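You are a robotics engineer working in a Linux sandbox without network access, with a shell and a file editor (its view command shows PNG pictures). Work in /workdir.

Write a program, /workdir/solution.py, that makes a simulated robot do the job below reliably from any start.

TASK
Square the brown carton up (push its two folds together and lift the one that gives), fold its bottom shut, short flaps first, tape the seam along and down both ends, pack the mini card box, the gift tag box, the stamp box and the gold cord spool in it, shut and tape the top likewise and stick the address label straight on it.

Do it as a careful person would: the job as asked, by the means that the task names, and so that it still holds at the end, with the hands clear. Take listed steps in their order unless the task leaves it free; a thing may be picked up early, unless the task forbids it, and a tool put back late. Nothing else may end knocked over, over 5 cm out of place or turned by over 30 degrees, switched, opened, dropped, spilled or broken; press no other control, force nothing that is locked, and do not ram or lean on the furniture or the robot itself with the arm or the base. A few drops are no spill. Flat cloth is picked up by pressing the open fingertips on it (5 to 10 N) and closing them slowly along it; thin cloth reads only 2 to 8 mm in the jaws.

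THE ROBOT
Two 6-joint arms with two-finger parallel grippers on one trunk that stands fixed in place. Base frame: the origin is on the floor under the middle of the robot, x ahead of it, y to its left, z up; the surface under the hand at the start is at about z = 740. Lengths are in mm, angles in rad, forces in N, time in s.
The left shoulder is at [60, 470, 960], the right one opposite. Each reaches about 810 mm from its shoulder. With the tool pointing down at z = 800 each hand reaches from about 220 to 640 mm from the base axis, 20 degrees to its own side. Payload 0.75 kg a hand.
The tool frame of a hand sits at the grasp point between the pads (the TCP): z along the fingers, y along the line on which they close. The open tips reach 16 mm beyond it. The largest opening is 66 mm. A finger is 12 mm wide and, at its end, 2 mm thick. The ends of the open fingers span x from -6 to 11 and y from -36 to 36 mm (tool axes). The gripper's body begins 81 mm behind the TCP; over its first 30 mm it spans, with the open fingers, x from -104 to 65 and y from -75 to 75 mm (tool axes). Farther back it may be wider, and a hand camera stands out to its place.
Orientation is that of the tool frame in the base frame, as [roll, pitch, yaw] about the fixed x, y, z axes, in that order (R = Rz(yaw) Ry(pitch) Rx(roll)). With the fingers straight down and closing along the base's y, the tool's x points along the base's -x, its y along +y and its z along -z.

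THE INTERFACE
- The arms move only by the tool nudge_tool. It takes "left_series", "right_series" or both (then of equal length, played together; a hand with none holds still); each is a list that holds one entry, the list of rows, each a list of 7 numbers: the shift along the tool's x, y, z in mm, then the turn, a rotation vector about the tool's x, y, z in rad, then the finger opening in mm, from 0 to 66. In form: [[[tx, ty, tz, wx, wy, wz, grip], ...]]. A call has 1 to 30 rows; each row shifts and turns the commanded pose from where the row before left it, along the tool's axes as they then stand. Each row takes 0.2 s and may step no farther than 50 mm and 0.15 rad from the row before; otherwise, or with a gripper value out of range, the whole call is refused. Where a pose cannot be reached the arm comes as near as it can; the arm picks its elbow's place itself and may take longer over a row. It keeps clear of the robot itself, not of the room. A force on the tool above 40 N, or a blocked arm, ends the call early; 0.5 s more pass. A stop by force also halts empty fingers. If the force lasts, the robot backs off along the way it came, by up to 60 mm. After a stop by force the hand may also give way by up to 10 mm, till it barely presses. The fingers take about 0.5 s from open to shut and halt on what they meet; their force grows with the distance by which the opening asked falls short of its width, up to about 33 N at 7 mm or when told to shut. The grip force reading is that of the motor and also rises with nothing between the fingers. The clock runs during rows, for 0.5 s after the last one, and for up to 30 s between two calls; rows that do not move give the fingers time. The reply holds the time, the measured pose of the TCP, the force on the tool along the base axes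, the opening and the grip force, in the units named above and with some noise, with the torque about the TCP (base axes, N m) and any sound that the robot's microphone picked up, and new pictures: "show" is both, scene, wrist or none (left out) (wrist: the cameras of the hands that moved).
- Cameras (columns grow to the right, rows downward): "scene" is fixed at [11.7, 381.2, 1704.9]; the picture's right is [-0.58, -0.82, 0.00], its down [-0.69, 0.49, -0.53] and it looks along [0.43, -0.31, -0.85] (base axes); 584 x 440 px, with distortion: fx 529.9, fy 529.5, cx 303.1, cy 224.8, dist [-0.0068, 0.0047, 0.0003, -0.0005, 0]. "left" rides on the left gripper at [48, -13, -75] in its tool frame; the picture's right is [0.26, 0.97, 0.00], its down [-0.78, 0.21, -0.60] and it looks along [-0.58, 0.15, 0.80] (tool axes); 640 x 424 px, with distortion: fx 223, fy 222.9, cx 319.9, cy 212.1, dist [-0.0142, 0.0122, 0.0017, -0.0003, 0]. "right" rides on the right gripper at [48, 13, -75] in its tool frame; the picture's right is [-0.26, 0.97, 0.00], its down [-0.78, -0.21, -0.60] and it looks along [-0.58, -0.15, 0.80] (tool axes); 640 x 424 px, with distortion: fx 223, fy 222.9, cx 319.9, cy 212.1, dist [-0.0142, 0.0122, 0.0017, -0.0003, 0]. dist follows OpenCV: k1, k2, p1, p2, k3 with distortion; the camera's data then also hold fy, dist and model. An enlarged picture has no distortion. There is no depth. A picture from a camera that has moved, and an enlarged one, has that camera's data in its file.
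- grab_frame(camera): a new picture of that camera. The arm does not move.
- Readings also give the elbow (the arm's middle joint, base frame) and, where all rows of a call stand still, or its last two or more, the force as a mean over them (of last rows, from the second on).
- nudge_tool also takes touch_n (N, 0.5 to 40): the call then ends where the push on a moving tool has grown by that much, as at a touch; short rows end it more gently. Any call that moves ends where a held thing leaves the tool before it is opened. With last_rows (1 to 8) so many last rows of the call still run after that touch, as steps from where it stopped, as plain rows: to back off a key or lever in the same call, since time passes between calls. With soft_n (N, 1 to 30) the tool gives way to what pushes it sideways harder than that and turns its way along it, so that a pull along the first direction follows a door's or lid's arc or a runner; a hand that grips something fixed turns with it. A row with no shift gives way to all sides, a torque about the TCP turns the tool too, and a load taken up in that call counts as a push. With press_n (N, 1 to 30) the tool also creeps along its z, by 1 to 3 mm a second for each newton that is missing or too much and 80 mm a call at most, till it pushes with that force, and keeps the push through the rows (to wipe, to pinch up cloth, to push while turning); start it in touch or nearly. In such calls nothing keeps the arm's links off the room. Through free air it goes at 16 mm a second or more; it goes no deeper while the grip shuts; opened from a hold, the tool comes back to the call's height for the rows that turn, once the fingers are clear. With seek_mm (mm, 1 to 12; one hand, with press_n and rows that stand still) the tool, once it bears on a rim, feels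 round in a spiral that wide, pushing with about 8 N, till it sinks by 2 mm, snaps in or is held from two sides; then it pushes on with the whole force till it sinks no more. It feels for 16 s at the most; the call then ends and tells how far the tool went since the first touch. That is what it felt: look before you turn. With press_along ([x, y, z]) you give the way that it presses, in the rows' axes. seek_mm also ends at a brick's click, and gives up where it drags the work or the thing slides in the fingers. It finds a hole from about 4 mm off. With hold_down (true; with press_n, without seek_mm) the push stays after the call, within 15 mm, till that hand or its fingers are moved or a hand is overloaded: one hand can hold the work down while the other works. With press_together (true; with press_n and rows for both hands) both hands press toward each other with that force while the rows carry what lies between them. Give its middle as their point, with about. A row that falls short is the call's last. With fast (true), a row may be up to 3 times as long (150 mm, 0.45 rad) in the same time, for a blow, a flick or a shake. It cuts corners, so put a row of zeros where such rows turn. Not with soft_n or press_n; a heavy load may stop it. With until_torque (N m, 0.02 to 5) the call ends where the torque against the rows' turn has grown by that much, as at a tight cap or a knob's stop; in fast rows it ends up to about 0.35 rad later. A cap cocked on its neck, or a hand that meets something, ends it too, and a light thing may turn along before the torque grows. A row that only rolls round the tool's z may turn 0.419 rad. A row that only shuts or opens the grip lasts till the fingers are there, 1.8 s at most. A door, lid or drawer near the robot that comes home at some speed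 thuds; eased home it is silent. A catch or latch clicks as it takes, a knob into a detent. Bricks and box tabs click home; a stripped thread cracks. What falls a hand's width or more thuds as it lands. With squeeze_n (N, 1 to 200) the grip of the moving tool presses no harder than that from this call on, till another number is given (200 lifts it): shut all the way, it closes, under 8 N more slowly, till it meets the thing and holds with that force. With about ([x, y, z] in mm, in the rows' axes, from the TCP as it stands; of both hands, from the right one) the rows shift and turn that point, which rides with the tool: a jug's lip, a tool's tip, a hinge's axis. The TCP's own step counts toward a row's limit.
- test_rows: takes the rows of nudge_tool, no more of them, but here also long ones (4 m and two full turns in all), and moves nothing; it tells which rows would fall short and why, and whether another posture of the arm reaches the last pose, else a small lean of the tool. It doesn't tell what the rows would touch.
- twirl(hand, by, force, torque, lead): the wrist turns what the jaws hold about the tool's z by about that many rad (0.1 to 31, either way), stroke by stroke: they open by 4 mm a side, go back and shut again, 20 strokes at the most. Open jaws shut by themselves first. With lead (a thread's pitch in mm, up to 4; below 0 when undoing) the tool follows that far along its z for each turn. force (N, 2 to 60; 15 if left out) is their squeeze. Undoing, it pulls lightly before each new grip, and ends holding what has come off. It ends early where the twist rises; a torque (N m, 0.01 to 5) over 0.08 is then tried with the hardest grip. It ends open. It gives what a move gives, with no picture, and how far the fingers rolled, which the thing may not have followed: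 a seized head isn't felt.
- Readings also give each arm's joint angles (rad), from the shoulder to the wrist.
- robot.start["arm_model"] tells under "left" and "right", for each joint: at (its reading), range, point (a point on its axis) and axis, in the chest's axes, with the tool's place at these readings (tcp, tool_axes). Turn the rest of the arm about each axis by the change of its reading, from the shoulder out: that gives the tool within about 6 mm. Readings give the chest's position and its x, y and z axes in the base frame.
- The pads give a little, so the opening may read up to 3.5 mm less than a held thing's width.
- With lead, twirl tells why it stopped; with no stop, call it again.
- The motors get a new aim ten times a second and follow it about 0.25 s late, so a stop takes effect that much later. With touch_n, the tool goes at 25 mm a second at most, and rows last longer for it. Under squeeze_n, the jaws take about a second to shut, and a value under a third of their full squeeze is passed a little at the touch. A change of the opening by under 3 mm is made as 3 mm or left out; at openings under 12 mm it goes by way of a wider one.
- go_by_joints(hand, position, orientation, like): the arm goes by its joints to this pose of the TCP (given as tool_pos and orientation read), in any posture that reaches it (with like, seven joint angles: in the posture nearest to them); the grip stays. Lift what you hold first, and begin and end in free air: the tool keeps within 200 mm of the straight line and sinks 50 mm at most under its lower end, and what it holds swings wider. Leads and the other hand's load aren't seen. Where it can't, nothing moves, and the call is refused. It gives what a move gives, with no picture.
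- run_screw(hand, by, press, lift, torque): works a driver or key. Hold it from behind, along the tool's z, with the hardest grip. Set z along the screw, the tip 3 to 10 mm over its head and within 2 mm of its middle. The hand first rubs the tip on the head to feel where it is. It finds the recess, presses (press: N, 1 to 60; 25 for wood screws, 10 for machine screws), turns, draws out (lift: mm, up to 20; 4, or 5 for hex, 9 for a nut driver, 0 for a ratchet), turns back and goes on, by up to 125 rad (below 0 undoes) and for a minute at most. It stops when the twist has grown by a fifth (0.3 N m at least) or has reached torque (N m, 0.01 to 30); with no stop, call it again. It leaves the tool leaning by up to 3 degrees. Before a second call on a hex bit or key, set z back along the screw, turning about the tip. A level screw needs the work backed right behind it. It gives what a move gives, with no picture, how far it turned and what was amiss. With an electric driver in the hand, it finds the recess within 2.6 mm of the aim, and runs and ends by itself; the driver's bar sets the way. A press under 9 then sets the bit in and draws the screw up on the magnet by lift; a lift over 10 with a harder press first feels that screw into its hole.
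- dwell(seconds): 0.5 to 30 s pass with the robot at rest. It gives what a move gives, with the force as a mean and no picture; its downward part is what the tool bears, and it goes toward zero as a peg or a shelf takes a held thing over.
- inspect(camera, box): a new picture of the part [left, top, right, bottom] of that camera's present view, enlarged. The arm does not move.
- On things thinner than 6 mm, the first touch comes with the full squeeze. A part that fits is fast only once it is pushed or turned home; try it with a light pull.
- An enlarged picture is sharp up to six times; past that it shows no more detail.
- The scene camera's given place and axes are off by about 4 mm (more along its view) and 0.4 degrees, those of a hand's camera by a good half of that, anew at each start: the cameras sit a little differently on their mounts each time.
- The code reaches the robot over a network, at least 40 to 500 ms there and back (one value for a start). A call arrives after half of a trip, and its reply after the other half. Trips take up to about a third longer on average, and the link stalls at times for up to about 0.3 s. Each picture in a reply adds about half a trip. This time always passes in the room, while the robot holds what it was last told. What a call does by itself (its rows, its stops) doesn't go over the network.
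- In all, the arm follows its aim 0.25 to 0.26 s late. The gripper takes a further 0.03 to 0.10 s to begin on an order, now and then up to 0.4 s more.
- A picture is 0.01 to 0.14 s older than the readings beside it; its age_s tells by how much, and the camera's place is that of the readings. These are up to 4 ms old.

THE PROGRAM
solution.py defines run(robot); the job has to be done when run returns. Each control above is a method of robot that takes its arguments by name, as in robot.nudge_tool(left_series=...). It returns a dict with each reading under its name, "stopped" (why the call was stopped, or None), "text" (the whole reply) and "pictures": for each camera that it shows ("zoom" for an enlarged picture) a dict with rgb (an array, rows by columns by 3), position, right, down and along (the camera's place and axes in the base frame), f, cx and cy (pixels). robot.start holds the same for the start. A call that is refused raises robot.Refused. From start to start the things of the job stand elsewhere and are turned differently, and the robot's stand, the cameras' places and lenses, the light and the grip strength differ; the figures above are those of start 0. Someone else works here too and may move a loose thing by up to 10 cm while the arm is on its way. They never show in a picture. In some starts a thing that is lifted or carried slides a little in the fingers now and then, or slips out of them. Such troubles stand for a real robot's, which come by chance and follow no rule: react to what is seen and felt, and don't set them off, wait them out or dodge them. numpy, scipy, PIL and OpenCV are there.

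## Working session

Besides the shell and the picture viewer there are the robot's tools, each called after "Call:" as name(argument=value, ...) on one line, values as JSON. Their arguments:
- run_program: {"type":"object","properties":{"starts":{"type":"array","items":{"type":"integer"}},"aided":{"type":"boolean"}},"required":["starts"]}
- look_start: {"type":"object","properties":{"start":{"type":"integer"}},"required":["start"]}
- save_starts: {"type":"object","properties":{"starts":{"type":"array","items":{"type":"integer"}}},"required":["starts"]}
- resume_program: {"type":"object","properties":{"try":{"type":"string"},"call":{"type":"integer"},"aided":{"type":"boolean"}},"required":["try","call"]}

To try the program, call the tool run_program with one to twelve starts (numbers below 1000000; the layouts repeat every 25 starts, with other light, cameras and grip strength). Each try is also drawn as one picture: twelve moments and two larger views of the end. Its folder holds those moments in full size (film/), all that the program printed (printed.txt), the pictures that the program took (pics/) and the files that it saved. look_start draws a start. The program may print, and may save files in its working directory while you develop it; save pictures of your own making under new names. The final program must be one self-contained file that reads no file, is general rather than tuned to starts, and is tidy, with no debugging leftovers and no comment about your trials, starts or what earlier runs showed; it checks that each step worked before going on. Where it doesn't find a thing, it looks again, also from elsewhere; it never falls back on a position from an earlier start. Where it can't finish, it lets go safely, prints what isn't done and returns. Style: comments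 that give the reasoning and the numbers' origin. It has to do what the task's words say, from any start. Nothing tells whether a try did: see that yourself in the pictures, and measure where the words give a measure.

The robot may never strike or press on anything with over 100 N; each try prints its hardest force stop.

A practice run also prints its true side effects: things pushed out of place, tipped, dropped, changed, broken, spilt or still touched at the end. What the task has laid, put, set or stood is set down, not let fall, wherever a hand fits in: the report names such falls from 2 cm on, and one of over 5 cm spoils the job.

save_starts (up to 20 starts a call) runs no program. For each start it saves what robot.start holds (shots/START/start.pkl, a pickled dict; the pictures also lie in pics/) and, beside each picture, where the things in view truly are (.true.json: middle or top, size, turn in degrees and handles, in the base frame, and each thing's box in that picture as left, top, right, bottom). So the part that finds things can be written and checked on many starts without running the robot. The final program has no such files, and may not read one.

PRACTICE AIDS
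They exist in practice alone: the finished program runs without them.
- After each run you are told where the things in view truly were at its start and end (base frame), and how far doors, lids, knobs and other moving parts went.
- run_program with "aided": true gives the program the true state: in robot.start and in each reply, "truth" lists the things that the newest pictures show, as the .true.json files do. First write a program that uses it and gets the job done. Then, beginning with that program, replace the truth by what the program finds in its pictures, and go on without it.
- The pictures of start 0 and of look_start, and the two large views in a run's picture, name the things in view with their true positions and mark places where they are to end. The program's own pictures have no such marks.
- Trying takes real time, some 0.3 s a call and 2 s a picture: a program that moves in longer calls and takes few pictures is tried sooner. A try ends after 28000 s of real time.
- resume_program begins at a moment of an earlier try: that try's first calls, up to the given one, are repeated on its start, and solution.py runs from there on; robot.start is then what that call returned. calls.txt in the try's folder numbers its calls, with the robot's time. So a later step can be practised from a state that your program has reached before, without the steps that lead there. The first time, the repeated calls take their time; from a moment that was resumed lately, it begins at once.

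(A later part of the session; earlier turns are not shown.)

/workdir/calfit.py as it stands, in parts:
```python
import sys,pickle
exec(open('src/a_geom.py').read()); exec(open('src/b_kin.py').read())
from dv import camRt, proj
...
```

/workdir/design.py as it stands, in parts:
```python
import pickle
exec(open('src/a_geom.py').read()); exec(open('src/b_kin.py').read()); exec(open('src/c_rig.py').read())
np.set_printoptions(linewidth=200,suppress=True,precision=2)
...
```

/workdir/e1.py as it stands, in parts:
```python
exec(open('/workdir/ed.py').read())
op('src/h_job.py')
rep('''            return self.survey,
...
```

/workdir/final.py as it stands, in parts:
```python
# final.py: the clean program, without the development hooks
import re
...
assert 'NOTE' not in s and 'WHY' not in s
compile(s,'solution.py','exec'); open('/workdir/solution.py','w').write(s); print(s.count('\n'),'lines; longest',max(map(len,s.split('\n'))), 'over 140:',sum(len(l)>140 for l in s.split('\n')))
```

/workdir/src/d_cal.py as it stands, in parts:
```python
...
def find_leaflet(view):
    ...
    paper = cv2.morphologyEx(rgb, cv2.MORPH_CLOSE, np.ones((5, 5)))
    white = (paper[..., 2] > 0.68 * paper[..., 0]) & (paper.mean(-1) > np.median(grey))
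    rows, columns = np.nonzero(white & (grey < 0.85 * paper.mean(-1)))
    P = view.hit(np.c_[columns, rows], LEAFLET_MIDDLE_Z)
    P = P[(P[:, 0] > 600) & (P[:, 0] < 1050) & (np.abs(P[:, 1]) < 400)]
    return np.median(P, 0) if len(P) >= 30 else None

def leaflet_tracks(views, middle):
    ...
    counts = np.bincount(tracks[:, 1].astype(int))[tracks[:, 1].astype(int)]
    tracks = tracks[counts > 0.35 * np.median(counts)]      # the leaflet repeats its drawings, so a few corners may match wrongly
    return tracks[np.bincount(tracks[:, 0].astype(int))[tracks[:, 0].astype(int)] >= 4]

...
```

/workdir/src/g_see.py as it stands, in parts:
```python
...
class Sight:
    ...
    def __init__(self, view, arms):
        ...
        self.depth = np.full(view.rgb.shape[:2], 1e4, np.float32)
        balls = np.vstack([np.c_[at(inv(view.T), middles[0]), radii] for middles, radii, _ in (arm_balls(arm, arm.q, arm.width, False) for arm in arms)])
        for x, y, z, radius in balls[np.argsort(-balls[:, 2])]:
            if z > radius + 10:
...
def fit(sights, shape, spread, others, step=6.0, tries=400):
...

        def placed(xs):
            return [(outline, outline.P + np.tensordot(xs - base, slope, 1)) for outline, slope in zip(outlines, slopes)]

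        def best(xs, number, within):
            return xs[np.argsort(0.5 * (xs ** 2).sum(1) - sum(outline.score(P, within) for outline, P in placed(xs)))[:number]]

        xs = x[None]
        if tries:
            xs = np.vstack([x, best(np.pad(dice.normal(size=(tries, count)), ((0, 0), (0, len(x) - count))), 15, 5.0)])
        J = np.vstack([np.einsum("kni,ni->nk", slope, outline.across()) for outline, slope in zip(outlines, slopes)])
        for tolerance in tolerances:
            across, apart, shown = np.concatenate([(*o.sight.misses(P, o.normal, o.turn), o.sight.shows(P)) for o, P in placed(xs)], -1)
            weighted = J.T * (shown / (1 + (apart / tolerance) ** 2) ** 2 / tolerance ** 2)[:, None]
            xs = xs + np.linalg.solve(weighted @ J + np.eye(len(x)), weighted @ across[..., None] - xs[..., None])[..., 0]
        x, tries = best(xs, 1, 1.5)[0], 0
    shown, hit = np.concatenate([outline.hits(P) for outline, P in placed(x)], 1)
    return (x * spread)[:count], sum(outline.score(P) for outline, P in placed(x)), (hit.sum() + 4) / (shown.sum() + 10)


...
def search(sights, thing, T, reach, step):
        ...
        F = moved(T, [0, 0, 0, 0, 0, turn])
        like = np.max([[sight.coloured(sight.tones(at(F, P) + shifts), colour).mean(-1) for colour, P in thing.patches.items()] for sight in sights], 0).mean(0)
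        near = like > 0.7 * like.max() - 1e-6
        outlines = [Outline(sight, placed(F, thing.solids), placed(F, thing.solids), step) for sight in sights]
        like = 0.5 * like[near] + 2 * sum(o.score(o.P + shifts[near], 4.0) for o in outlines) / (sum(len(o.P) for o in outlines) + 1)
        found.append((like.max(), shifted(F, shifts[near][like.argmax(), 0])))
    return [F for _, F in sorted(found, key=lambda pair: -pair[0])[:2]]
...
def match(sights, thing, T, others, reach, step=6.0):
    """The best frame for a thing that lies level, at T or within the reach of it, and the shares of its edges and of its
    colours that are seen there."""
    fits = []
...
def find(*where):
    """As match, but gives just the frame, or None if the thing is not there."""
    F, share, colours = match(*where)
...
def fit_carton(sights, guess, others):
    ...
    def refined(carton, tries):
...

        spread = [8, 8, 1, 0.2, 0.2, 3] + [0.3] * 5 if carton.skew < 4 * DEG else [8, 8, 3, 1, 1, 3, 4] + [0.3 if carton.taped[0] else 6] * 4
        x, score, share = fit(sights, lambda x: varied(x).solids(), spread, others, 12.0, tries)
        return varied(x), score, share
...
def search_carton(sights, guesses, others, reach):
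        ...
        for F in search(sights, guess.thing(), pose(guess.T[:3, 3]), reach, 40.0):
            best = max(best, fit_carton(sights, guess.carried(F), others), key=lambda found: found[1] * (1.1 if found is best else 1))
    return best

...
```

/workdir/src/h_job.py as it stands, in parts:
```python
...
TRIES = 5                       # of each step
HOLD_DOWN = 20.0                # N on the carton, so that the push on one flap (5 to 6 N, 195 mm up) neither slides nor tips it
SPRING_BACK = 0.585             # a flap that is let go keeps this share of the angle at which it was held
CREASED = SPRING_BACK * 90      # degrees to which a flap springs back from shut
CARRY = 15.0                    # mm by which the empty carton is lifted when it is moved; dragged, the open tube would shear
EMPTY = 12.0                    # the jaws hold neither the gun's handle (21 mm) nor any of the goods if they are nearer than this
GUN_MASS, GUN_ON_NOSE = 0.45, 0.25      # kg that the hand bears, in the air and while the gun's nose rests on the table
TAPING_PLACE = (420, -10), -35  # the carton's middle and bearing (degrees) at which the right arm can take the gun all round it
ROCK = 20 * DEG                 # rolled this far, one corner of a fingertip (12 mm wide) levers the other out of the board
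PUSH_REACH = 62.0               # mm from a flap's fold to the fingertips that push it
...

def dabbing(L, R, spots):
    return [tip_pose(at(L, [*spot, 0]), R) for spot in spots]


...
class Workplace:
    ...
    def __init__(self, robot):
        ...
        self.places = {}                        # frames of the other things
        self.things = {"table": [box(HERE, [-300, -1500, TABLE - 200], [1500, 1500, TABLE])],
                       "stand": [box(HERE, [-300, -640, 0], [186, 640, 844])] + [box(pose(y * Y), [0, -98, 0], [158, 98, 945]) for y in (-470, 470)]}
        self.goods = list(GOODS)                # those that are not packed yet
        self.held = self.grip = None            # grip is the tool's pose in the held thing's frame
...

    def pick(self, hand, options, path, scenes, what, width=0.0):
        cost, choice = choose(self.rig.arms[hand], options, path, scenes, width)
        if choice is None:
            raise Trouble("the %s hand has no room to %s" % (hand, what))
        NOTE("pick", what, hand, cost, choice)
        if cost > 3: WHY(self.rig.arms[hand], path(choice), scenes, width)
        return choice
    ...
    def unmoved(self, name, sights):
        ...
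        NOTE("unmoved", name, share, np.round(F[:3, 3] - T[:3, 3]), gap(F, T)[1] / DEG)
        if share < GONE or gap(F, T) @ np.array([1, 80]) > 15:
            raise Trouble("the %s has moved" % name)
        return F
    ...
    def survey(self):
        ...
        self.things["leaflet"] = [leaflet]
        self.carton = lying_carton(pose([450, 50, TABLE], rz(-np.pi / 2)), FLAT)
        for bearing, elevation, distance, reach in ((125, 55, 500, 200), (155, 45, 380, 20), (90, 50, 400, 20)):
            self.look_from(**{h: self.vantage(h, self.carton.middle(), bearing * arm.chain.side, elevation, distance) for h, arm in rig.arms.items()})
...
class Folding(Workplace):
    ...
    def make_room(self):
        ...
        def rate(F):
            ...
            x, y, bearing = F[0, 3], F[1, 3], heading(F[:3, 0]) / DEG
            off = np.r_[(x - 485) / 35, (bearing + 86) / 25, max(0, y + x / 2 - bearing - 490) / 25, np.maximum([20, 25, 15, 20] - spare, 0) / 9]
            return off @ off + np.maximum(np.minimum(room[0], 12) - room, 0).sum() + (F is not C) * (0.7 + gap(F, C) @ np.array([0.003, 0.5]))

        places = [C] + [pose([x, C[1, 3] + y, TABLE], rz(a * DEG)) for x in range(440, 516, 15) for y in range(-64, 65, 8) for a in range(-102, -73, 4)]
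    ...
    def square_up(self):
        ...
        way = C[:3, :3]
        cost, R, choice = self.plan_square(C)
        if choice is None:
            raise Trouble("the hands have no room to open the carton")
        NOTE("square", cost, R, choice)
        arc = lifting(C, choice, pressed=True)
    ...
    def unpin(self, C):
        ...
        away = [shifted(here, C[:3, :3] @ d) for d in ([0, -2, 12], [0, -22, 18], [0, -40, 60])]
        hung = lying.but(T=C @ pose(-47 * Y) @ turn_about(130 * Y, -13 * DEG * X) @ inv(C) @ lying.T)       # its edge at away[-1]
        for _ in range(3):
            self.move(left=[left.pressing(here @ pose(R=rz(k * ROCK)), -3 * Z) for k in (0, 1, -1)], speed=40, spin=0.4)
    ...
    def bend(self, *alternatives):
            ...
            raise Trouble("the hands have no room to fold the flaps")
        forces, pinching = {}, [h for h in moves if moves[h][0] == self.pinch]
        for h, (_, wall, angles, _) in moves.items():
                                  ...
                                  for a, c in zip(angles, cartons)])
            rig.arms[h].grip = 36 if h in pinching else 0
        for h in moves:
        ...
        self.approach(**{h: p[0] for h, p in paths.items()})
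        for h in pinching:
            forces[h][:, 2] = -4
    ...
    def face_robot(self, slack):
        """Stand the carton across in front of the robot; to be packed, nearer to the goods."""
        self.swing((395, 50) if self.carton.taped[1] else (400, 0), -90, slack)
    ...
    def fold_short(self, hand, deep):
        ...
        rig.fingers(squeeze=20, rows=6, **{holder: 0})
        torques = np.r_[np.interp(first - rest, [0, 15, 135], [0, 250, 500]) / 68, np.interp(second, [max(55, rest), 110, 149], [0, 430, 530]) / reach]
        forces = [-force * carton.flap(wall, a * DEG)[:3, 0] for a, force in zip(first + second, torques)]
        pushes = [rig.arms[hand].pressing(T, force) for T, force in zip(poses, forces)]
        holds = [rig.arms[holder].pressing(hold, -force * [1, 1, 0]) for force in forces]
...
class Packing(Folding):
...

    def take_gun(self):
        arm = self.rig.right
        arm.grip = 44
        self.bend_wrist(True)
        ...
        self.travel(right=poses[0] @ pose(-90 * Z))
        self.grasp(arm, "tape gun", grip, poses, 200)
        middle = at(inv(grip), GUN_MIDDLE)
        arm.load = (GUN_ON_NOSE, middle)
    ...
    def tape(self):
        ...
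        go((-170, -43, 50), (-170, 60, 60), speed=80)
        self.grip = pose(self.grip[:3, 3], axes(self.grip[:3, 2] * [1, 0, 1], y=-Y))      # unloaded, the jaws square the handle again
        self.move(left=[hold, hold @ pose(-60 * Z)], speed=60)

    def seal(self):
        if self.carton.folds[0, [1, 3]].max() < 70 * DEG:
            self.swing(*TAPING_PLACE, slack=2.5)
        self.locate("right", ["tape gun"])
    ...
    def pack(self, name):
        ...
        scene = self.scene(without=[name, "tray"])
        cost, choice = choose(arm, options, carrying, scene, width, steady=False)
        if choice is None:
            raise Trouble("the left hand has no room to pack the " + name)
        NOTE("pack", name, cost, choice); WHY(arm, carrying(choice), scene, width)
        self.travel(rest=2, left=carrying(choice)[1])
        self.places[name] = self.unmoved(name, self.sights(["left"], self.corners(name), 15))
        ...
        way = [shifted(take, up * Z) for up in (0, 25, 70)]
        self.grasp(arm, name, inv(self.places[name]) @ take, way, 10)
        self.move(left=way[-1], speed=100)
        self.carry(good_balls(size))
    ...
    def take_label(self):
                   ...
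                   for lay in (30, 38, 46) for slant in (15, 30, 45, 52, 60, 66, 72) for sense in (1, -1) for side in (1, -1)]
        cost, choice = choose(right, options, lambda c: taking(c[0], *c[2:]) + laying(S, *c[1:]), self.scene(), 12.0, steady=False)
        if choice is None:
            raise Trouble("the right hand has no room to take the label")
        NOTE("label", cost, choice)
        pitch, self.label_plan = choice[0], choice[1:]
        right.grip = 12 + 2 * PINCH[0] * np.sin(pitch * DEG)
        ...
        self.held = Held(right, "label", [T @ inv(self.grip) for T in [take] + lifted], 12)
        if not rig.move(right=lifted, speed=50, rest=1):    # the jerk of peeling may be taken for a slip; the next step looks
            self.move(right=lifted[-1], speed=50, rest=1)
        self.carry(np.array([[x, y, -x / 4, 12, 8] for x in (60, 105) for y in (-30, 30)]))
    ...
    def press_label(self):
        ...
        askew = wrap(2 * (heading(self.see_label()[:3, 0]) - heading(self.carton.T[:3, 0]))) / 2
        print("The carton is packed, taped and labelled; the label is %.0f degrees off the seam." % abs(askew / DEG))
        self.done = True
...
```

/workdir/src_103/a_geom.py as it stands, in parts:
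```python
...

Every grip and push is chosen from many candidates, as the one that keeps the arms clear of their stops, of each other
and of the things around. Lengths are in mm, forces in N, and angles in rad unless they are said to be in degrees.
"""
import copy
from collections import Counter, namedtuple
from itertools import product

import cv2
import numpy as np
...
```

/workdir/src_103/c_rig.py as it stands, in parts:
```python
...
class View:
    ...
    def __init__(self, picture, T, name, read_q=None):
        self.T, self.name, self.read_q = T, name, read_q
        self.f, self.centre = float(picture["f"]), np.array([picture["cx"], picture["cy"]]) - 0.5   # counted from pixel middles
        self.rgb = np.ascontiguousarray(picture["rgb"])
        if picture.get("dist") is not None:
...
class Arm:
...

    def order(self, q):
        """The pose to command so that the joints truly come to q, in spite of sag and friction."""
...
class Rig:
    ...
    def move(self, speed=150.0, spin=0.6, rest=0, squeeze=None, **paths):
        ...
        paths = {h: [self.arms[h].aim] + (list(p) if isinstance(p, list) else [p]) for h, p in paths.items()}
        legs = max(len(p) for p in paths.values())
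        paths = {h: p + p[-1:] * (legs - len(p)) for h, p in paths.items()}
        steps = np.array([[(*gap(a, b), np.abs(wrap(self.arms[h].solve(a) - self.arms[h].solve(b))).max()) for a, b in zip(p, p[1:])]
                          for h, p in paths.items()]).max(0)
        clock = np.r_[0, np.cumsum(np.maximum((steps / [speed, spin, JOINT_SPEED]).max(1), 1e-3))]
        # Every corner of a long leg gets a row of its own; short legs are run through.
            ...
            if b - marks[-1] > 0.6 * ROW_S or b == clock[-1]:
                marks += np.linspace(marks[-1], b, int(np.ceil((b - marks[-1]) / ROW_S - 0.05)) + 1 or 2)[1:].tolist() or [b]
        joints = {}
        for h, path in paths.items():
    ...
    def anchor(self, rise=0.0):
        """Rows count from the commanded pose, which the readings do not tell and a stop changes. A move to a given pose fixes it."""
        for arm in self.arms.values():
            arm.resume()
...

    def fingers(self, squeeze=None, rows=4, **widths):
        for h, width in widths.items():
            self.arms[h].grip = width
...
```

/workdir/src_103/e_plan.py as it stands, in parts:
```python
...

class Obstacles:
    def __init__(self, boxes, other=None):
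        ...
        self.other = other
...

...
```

```bash
cd /workdir && cat syn.log; python3 - <<'EOF'
exec(open('/workdir/ed.py').read())
op('src/a_geom.py')
rep('''Every grip and push is chosen from many candidates, as the one that keeps the arms clear of their stops, of each other
and of the things around. Lengths are in mm, forces in N, and angles in rad unless they are said to be in degrees.
''','''Every grip and push is chosen from many candidates, as the one that keeps the arms clear of their stops, of each other
and of the things around.

Lengths are in mm, forces in N, speeds in mm/s, and angles in rad unless they are said to be in degrees. The things'
sizes are measured in enlarged pictures, and forces by how far the joints yield. Clearances allow for the 3 to 5 mm by
which a calibrated hand still misses. Fixed places on the table are never where a thing is taken to be: they are the
middle of a search, or where the arms have the most room to work on the carton.
''')
wr()
op('src/c_rig.py')
rep('''        self.f, self.centre = float(picture["f"]), np.array([picture["cx"], picture["cy"]]) - 0.5   # counted from pixel middles
''','''        self.f = float(picture["f"])
        self.centre = np.array([picture["cx"], picture["cy"]]) - 0.5        # counted from the pixels' middles
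''')
rep('''        legs = max(len(p) for p in paths.values())
        paths = {h: p + p[-1:] * (legs - len(p)) for h, p in paths.items()}
        steps = np.array([[(*gap(a, b), np.abs(wrap(self.arms[h].solve(a) - self.arms[h].solve(b))).max()) for a, b in zip(p, p[1:])]
                          for h, p in paths.items()]).max(0)
''','''        legs = max(len(p) for p in paths.values())
        paths = {h: p + p[-1:] * (legs - len(p)) for h, p in paths.items()}
        steps = np.max([[self.arms[h].leg(a, b) for a, b in zip(p, p[1:])] for h, p in paths.items()], 0)
''')
rep('''    def order(self, q):''','''    def leg(self, A, B):
        """Distance, angle and the largest turn of a joint between two tool poses."""
        return (*gap(A, B), np.abs(wrap(self.solve(A) - self.solve(B))).max())

    def order(self, q):''')
rep('''                marks += np.linspace(marks[-1], b, int(np.ceil((b - marks[-1]) / ROW_S - 0.05)) + 1 or 2)[1:].tolist() or [b]
''','''                rows = max(1, int(np.ceil((b - marks[-1]) / ROW_S - 0.05)))
                marks += np.linspace(marks[-1], b, rows + 1)[1:].tolist()
''')
rep('''    def fingers(self, squeeze=None, rows=4, **widths):
''','''    def fingers(self, squeeze=None, rows=4, **widths):
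        """Open or shut the jaws; they take up to 4 rows for it, and 6 under a set squeeze."""
''')
rep('''        """Rows count from the commanded pose, which the readings do not tell and a stop changes. A move to a given pose fixes it."""
''','''        """Fix the commanded pose by a move to it. Rows count from it, but a stop changes it and no reading tells it."""
''')
wr()
op('src/d_cal.py')
rep('''    tracks = tracks[counts > 0.35 * np.median(counts)]      # the leaflet repeats its drawings, so a few corners may match wrongly
''','''    # The leaflet repeats its drawings, so a view with only a few corners may have matched the wrong one.
    tracks = tracks[counts > 0.35 * np.median(counts)]
''')
rep('''    white = (paper[..., 2] > 0.68 * paper[..., 0]) & (paper.mean(-1) > np.median(grey))
''','''    white = (paper[..., 2] > 0.68 * paper[..., 0]) & (paper.mean(-1) > np.median(grey))     # wood has less blue
''')
rep('''(np.abs(P[:, 1]) < 400)]
''','''(np.abs(P[:, 1]) < 400)]     # on the table, beyond the hands' reach
''')
wr()
op('src/e_plan.py')
rep('''class Obstacles:
    def __init__(self, boxes, other=None):
        """other: the balls of the other arm, as arm_balls gives them for one posture."""
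''','''class Obstacles:
    """Boxes, and the balls of the other arm as arm_balls gives them for one posture."""

    def __init__(self, boxes, other=None):
''')
rep('''    Returns the cost and the choice; 3 mm of missing clearance cost as much as a lean of 30 degrees.
''','''    Returns the cost and the choice; 3 mm of missing clearance cost as much as a lean of 30 degrees, and the joints'
    travel breaks ties. On a steady path no joint may swing round between two poses.
''')
rep('''            cost += worst + 0.03 * np.abs(Q[0] - arm.aim_q).sum() + 0.1 * steps.sum() + 100 * (steady and (steps > 1.2).any())
            if cost < best:
''','''            cost += worst + 0.03 * np.abs(Q[0] - arm.aim_q).sum() + 0.1 * steps.sum()
            if cost < best and not (steady and (steps > 1.2).any()):
''')
wr()
op('src/f_things.py')
rep('''BOARD = 3.5
LONG, SHORT, FLAP = 220.0, 160.0, 80.0
''','''BOARD = 3.5                     # the carton's thickness
LONG, SHORT, FLAP = 220.0, 160.0, 80.0
''')
rep("# half height of the short and of the long walls: the long flaps shut over the short ones","# half height of the short walls and of the long ones, whose flaps shut on top")
rep('''ROLLER = 11.8
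GUN_HEIGHT = 30.0
GUN_ROLL = np.array([-104.5, 58.5, 0])
''','''ROLLER = 11.8                               # radius
GUN_HEIGHT = 30.0                           # of its frame above the table
GUN_ROLL = np.array([-104.5, 58.5, 0])      # middle of the roll of tape
GUN_MIDDLE = np.array([-120.0, 50, 0])      # middle of gravity
GUN_TIP = np.array([-182.0, 31, -16])       # where the fingertips go
GUN_HELD = np.array([-182.0, 31, -5])       # where the pads then bear
GUN_HAND_ROOM = box(HERE, [-205, 0, -30], [-160, 78, 250])      # what the hand needs over the handle of the lying gun
''')
rep('''GUN_TIP = np.array([-182.0, 31, -16])


''','')
rep('''GUN_MIDDLE = np.array([-120.0, 50, 0])
GUN_HELD = np.array([-182.0, 31, -5])
GUN_HAND_ROOM = box(HERE, [-205, 0, -30], [-160, 78, 250])      # what the hand needs over the handle of the lying gun


''','')
rep('''LABEL = (114.0, 76.0)       # its frame, and the feeder's, lies on the middle of the edge that sticks out, with x along the label
''','''# The label's frame, and the feeder's, lies on the middle of the edge that sticks out, with x along the label.
LABEL = (114.0, 76.0)
''')
wr()
s=open('src/f_things.py').read(); a=s.index('def good(name')
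open('src/f_things.py','w').write(s[:a]+'''def box_model(name, colour):
    """One of the boxes; the tray's floor is 4 mm above the table."""
    x, y, z = GOODS[name][0]
    body = [box(HERE, [-x / 2, -y / 2, 0], [x / 2, y / 2, z])]
    lid = grid(np.linspace(8 - x / 2, x / 2 - 8, 6), np.linspace(8 - y / 2, y / 2 - 8, 4), z)
    return Thing(body, {colour: lid}, body, 4, ANY_WAY)


def spool_model():
    """Two flanges, the cord between them and the bore."""
    solids = [cylinder(HERE, *sizes) for sizes in ((23, 32, 34), (23, 0, 2), (20, 2, 32), (3.5, 30, 34.2))]
    return box_model("gold cord spool", "brown")._replace(solids=solids, turns=[0])


def tray_model():
    """Its colour shows only along the rim, round the goods."""
    body = [box(HERE, [-95, -135, 0], [95, 135, 7])]
    rim = np.r_[grid((-84, 84), range(-120, 121, 30), 5), grid(range(-60, 61, 30), (-126, 126), 5)]
    return Thing(body, {"grey": rim}, body, 0, ANY_WAY)


def gun_model():
    """The roll of tape on its red hub, the roller and the red handle."""
    solids = [cylinder(pose(GUN_ROLL), *sizes) for sizes in ((53.5, -24, 24), (36.5, 20, 25), (14, 20, 28))]
    solids += [cylinder(HERE, ROLLER, -25, 25), box(HERE, [-299, 20.5, -15], [-164, 41.5, 13])]
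    patches = {"red": np.r_[ring(GUN_ROLL + 25 * Z, 25), grid(range(-290, -170, 12), [31], 10)],
               "amber": ring(GUN_ROLL + 24 * Z, 46)}
    bulk = [box(pose(GUN_ROLL, rz(a * DEG)), [-54, -22, -30], [54, 22, 28]) for a in (0, 45, 90, 135)]
    bulk += [box(HERE, [-60, -14, -30], [13, 40, 26]), box(HERE, [-302, 19, -19], [-140, 43, 17])]
    return Thing(solids, patches, bulk, GUN_HEIGHT, ASKEW)


def label_model():
    """The label as it lies on the shut carton."""
    sheet = box(HERE, [0, -LABEL[1] / 2, 0], [LABEL[0], LABEL[1] / 2, 0.3])
    paper = grid(np.linspace(6, LABEL[0] - 6, 6), (-33, -11, 11, 33), 0)
    return Thing([sheet], {"white": paper}, [], 2 * (WALL_HALF[1] + BOARD), ANY_WAY)


def feeder_model():
    """A dark block with the label on it."""
    label, body = label_model(), [box(HERE, [24, -60, -75], [142, 60, 0])]
    rim = np.r_[grid(range(45, 136, 18), (-50, 50), 0), grid([130], (-25, 0, 25), 0)]
    return Thing(label.solids + body, label.patches | {"dark": rim}, body, 75, ASKEW)


THINGS = {"mini card box": box_model("mini card box", "blue"), "gift tag box": box_model("gift tag box", "green"),
          "stamp box": box_model("stamp box", "red"), "gold cord spool": spool_model(), "tray": tray_model(),
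          "tape gun": gun_model(), "label": label_model(), "label feeder": feeder_model()}
''')
op('src/g_see.py')
rep('''        def placed(xs):
            return [(outline, outline.P + np.tensordot(xs - base, slope, 1)) for outline, slope in zip(outlines, slopes)]

        def best(xs, number, within):
            return xs[np.argsort(0.5 * (xs ** 2).sum(1) - sum(outline.score(P, within) for outline, P in placed(xs)))[:number]]
''','''        def varied(xs):
            return [(o, o.P + np.tensordot(xs - base, slope, 1)) for o, slope in zip(outlines, slopes)]

        def best(xs, number, within):
            return xs[np.argsort(0.5 * (xs ** 2).sum(1) - sum(o.score(P, within) for o, P in varied(xs)))[:number]]
''')
rep('''            xs = np.vstack([x, best(np.pad(dice.normal(size=(tries, count)), ((0, 0), (0, len(x) - count))), 15, 5.0)])
''','''            tried = np.pad(dice.normal(size=(tries, count)), ((0, 0), (0, len(x) - count)))
            xs = np.vstack([x, best(tried, 15, 5.0)])
''')
rep('''            across, apart, shown = np.concatenate([(*o.sight.misses(P, o.normal, o.turn), o.sight.shows(P)) for o, P in placed(xs)], -1)
''','''            misses = [(*o.sight.misses(P, o.normal, o.turn), o.sight.shows(P)) for o, P in varied(xs)]
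            across, apart, shown = np.concatenate(misses, -1)
''')
rep('''    shown, hit = np.concatenate([outline.hits(P) for outline, P in placed(x)], 1)
    return (x * spread)[:count], sum(outline.score(P) for outline, P in placed(x)), (hit.sum() + 4) / (shown.sum() + 10)
''','''    shown, hit = np.concatenate([o.hits(P) for o, P in varied(x)], 1)
    return (x * spread)[:count], sum(o.score(P) for o, P in varied(x)), (hit.sum() + 4) / (shown.sum() + 10)
''')
rep('''        like = np.max([[sight.coloured(sight.tones(at(F, P) + shifts), colour).mean(-1) for colour, P in thing.patches.items()] for sight in sights], 0).mean(0)
        near = like > 0.7 * like.max() - 1e-6
        outlines = [Outline(sight, placed(F, thing.solids), placed(F, thing.solids), step) for sight in sights]
        like = 0.5 * like[near] + 2 * sum(o.score(o.P + shifts[near], 4.0) for o in outlines) / (sum(len(o.P) for o in outlines) + 1)
''','''        colours = np.max([[sight.coloured(sight.tones(at(F, P) + shifts), colour).mean(-1)
                           for colour, P in thing.patches.items()] for sight in sights], 0).mean(0)
        near = colours > 0.7 * colours.max() - 1e-6     # colours are cheap to test, so they sift the places first
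        outlines = [Outline(sight, placed(F, thing.solids), placed(F, thing.solids), step) for sight in sights]
        edges = sum(o.score(o.P + shifts[near], 4.0) for o in outlines) / (sum(len(o.P) for o in outlines) + 1)
        like = 0.5 * colours[near] + 2 * edges
''')
rep('''    colours that are seen there."""''','''    colours that are seen there. Another place has to be clearly better than T."""''')
rep('''    """As match, but gives just the frame, or None if the thing is not there."""''','''    """As match, but gives just the frame, or None. The fewer colours agree, the more edges have to."""''')
rep('''        spread = [8, 8, 1, 0.2, 0.2, 3] + [0.3] * 5 if carton.skew < 4 * DEG else [8, 8, 3, 1, 1, 3, 4] + [0.3 if carton.taped[0] else 6] * 4
''','''        # How far a step leaves the carton from where it was meant to be: shift, turn, skew and the four folds.
        if carton.skew < 4 * DEG:
            spread = [8, 8, 1, 0.2, 0.2, 3] + [0.3] * 5
        else:
            spread = [8, 8, 3, 1, 1, 3, 4] + [0.3 if carton.taped[0] else 6] * 4
''')
rep('''        balls = np.vstack([np.c_[at(inv(view.T), middles[0]), radii] for middles, radii, _ in (arm_balls(arm, arm.q, arm.width, False) for arm in arms)])
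''','''        bodies = [arm_balls(arm, arm.q, arm.width, laden=False) for arm in arms]
        balls = np.vstack([np.c_[at(inv(view.T), middles[0]), radii] for middles, radii, _ in bodies])
''')
rep('''            best = max(best, fit_carton(sights, guess.carried(F), others), key=lambda found: found[1] * (1.1 if found is best else 1))
''','''            found = fit_carton(sights, guess.carried(F), others)
            if found[1] > 1.1 * best[1]:
                best = found
''')
wr()
op('src/h_job.py')
rep("# N on the carton, so that the push on one flap (5 to 6 N, 195 mm up) neither slides nor tips it","# N that keep a push on a flap (6 N, 195 mm up) from sliding or tipping the carton")
rep("# mm by which the empty carton is lifted when it is moved; dragged, the open tube would shear","# mm by which the empty carton is lifted to be moved; dragged, the open tube would shear")
rep("# the jaws hold neither the gun's handle (21 mm) nor any of the goods if they are nearer than this","# jaws nearer than this hold neither the gun's handle (21 mm) nor any of the goods")
rep("# the carton's middle and bearing (degrees) at which the right arm can take the gun all round it","# the carton's middle and bearing at which the right arm gets the gun all round it")
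rep("# rolled this far, one corner of a fingertip (12 mm wide) levers the other out of the board","# rolled this far, one corner of a 12 mm fingertip levers the other out of the board")
rep('''        hung = lying.but(T=C @ pose(-47 * Y) @ turn_about(130 * Y, -13 * DEG * X) @ inv(C) @ lying.T)       # its edge at away[-1]
''','''        # The carton as it would be with its near edge carried to the last of these poses.
        hung = lying.but(T=C @ pose(-47 * Y) @ turn_about(130 * Y, -13 * DEG * X) @ inv(C) @ lying.T)
''')
rep('''        self.grip = pose(self.grip[:3, 3], axes(self.grip[:3, 2] * [1, 0, 1], y=-Y))      # unloaded, the jaws square the handle again
''','''        # With the push gone, the jaws square the handle again.
        self.grip = pose(self.grip[:3, 3], axes(self.grip[:3, 2] * [1, 0, 1], y=-Y))
''')
rep('''        if not rig.move(right=lifted, speed=50, rest=1):    # the jerk of peeling may be taken for a slip; the next step looks
''','''        # The robot may take the jerk of peeling for a slip and stop; label_error looks whether the label is still held.
        if not rig.move(right=lifted, speed=50, rest=1):
''')
rep('''        self.things = {"table": [box(HERE, [-300, -1500, TABLE - 200], [1500, 1500, TABLE])],
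                       "stand": [box(HERE, [-300, -640, 0], [186, 640, 844])] + [box(pose(y * Y), [0, -98, 0], [158, 98, 945]) for y in (-470, 470)]}
''','''        # Boxes to keep clear of. The robot's own stand and its arms' feet are as the scene camera shows them.
        feet = [box(pose(y * Y), [0, -98, 0], [158, 98, 945]) for y in (-470, 470)]
        self.things = {"table": [box(HERE, [-300, -1500, TABLE - 200], [1500, 1500, TABLE])],
                       "stand": [box(HERE, [-300, -640, 0], [186, 640, 844])] + feet}
''')
rep('''        cost, choice = choose(self.rig.arms[hand], options, path, scenes, width)
''','''        _, choice = choose(self.rig.arms[hand], options, path, scenes, width, steady=steady)
''')
rep("def pick(self, hand, options, path, scenes, what, width=0.0):","def pick(self, hand, options, path, scenes, what, width=0.0, steady=True):")
rep('NOTE("pick", what, hand, cost, choice)','NOTE("pick", what, hand, _, choice)')
rep('if cost > 3: WHY','if _ > 3: WHY')
rep('''        cost, choice = choose(arm, options, carrying, scene, width, steady=False)
        if choice is None:
            raise Trouble("the left hand has no room to pack the " + name)
        NOTE("pack", name, cost, choice); WHY(arm, carrying(choice), scene, width)
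''','''        choice = self.pick("left", options, carrying, scene, "pack the " + name, width, steady=False)
''')
rep('''        cost, choice = choose(right, options, lambda c: taking(c[0], *c[2:]) + laying(S, *c[1:]), self.scene(), 12.0, steady=False)
        if choice is None:
            raise Trouble("the right hand has no room to take the label")
        NOTE("label", cost, choice)
''','''        choice = self.pick("right", options, lambda c: taking(c[0], *c[2:]) + laying(S, *c[1:]), self.scene(), "take the label", 12.0, steady=False)
''')
rep("        cost, R, choice = self.plan_square(C)\n","        _, R, choice = self.plan_square(C)\n")
rep('NOTE("square", cost,','NOTE("square", _,')
rep('''        self.carton = lying_carton(pose([450, 50, TABLE], rz(-np.pi / 2)), FLAT)
''','''        # The searches begin in the middle of the hands' reach, and cover all of it.
        self.carton = lying_carton(pose([450, 50, TABLE], rz(-np.pi / 2)), FLAT)
''')
rep('''            off = np.r_[(x - 485) / 35,''','''            # The left hand has most room with the carton 485 mm out and lying across; far out and to the left, the
            # right hand would not reach the end of its sweep.
            off = np.r_[(x - 485) / 35,''')
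rep('''            return off @ off + np.maximum(np.minimum(room[0], 12) - room, 0).sum() + (F is not C) * (0.7 + gap(F, C) @ np.array([0.003, 0.5]))
''','''            brushing = np.maximum(np.minimum(room[0], 12) - room, 0).sum()
            return off @ off + brushing + (F is not C) * (0.7 + gap(F, C) @ np.array([0.003, 0.5]))
''')
rep('the label is %.0f degrees off the seam','the label is %.1f degrees off the seam')
rep('''        forces, pinching = {}, [h for h in moves if moves[h][0] == self.pinch]''','''        forces, pinchers = {}, [h for h in moves if moves[h][0] == self.pinch]''')
rep("36 if h in pinching else 0","36 if h in pinchers else 0"); rep("for h in pinching:","for h in pinchers:")
rep('''        torques = np.r_[np.interp(first - rest, [0, 15, 135], [0, 250, 500]) / 68, np.interp(second, [max(55, rest), 110, 149], [0, 430, 530]) / reach]
        forces = [-force * carton.flap(wall, a * DEG)[:3, 0] for a, force in zip(first + second, torques)]
''','''        # The fold's torque (N mm) on its first and on its second bending, over the fingertips' lever.
        needed = np.r_[np.interp(first - rest, [0, 15, 135], [0, 250, 500]) / 68, np.interp(second, [max(55, rest), 110, 149], [0, 430, 530]) / reach]
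        forces = [-force * carton.flap(wall, a * DEG)[:3, 0] for a, force in zip(first + second, needed)]
''')
rep('''        self.grasp(arm, name, inv(self.places[name]) @ take, way, 10)
''','''        self.grasp(arm, name, inv(self.places[name]) @ take, way, 10)       # gently: the boxes are of thin card
''')
rep('''        self.grasp(arm, "tape gun", grip, poses, 200)
''','''        self.grasp(arm, "tape gun", grip, poses, 200)       # the full squeeze
''')
rep('''    def seal(self):
''','''    def seal(self):
        """Hold the long flaps shut, tape them, put the gun back, and look at the tape."""
''')
rep('''    def take_gun(self):
''','''    def take_gun(self):
        """Take the gun up by its handle. Only with the wrist bent backward can the arm take it round the carton."""
''')
rep('''        if share < GONE or gap(F, T) @ np.array([1, 80]) > 15:
''','''        if share < GONE or gap(F, T) @ np.array([1, 80]) > 15:      # the open jaws leave about 15 mm on each side
''')
rep('''        """Stand the carton across in front of the robot; to be packed, nearer to the goods."""''','''        """Stand the carton across, where both hands reach over its flaps; to be packed, nearer to the goods."""''')
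rep('''def dabbing(L, R, spots):
''','''def dabbing(L, R, spots):
    """Tool poses with the fingertips on these spots of the label in the frame L."""
''')
wr()
op('final.py'); rep("if cost > 3: WHY","if _ > 3: WHY"); rep("'over 140:',sum(len(l)>140","'over 120:',sum(len(l)>120"); wr()
EOF
python3 wrap.py -v > wrap.out; grep -A1 MANUAL wrap.out; wc wrap.out; grep -n "TRAY\|FEEDER\|SHEET\|PAPER" src/x_*.py off.py fake.py | cut -c1-100
```

```text
  193  2120 16443 wrap.out
```

```bash
cd /workdir; cat syn.log | tail -70; ps aux | grep -c 'syn.py'; wc -l src/*.py
```

```text
4
   130 src/a_geom.py
    89 src/b_kin.py
   284 src/c_rig.py
   190 src/d_cal.py
   212 src/e_plan.py
   218 src/f_things.py
   329 src/g_see.py
  1192 src/h_job.py
    34 src/x_cal.py
    80 src/x_dev.py
    34 src/x_exp.py
     7 src/x_main.py
    32 src/x_sag.py
   105 src/x_truth.py
  2936 total
```

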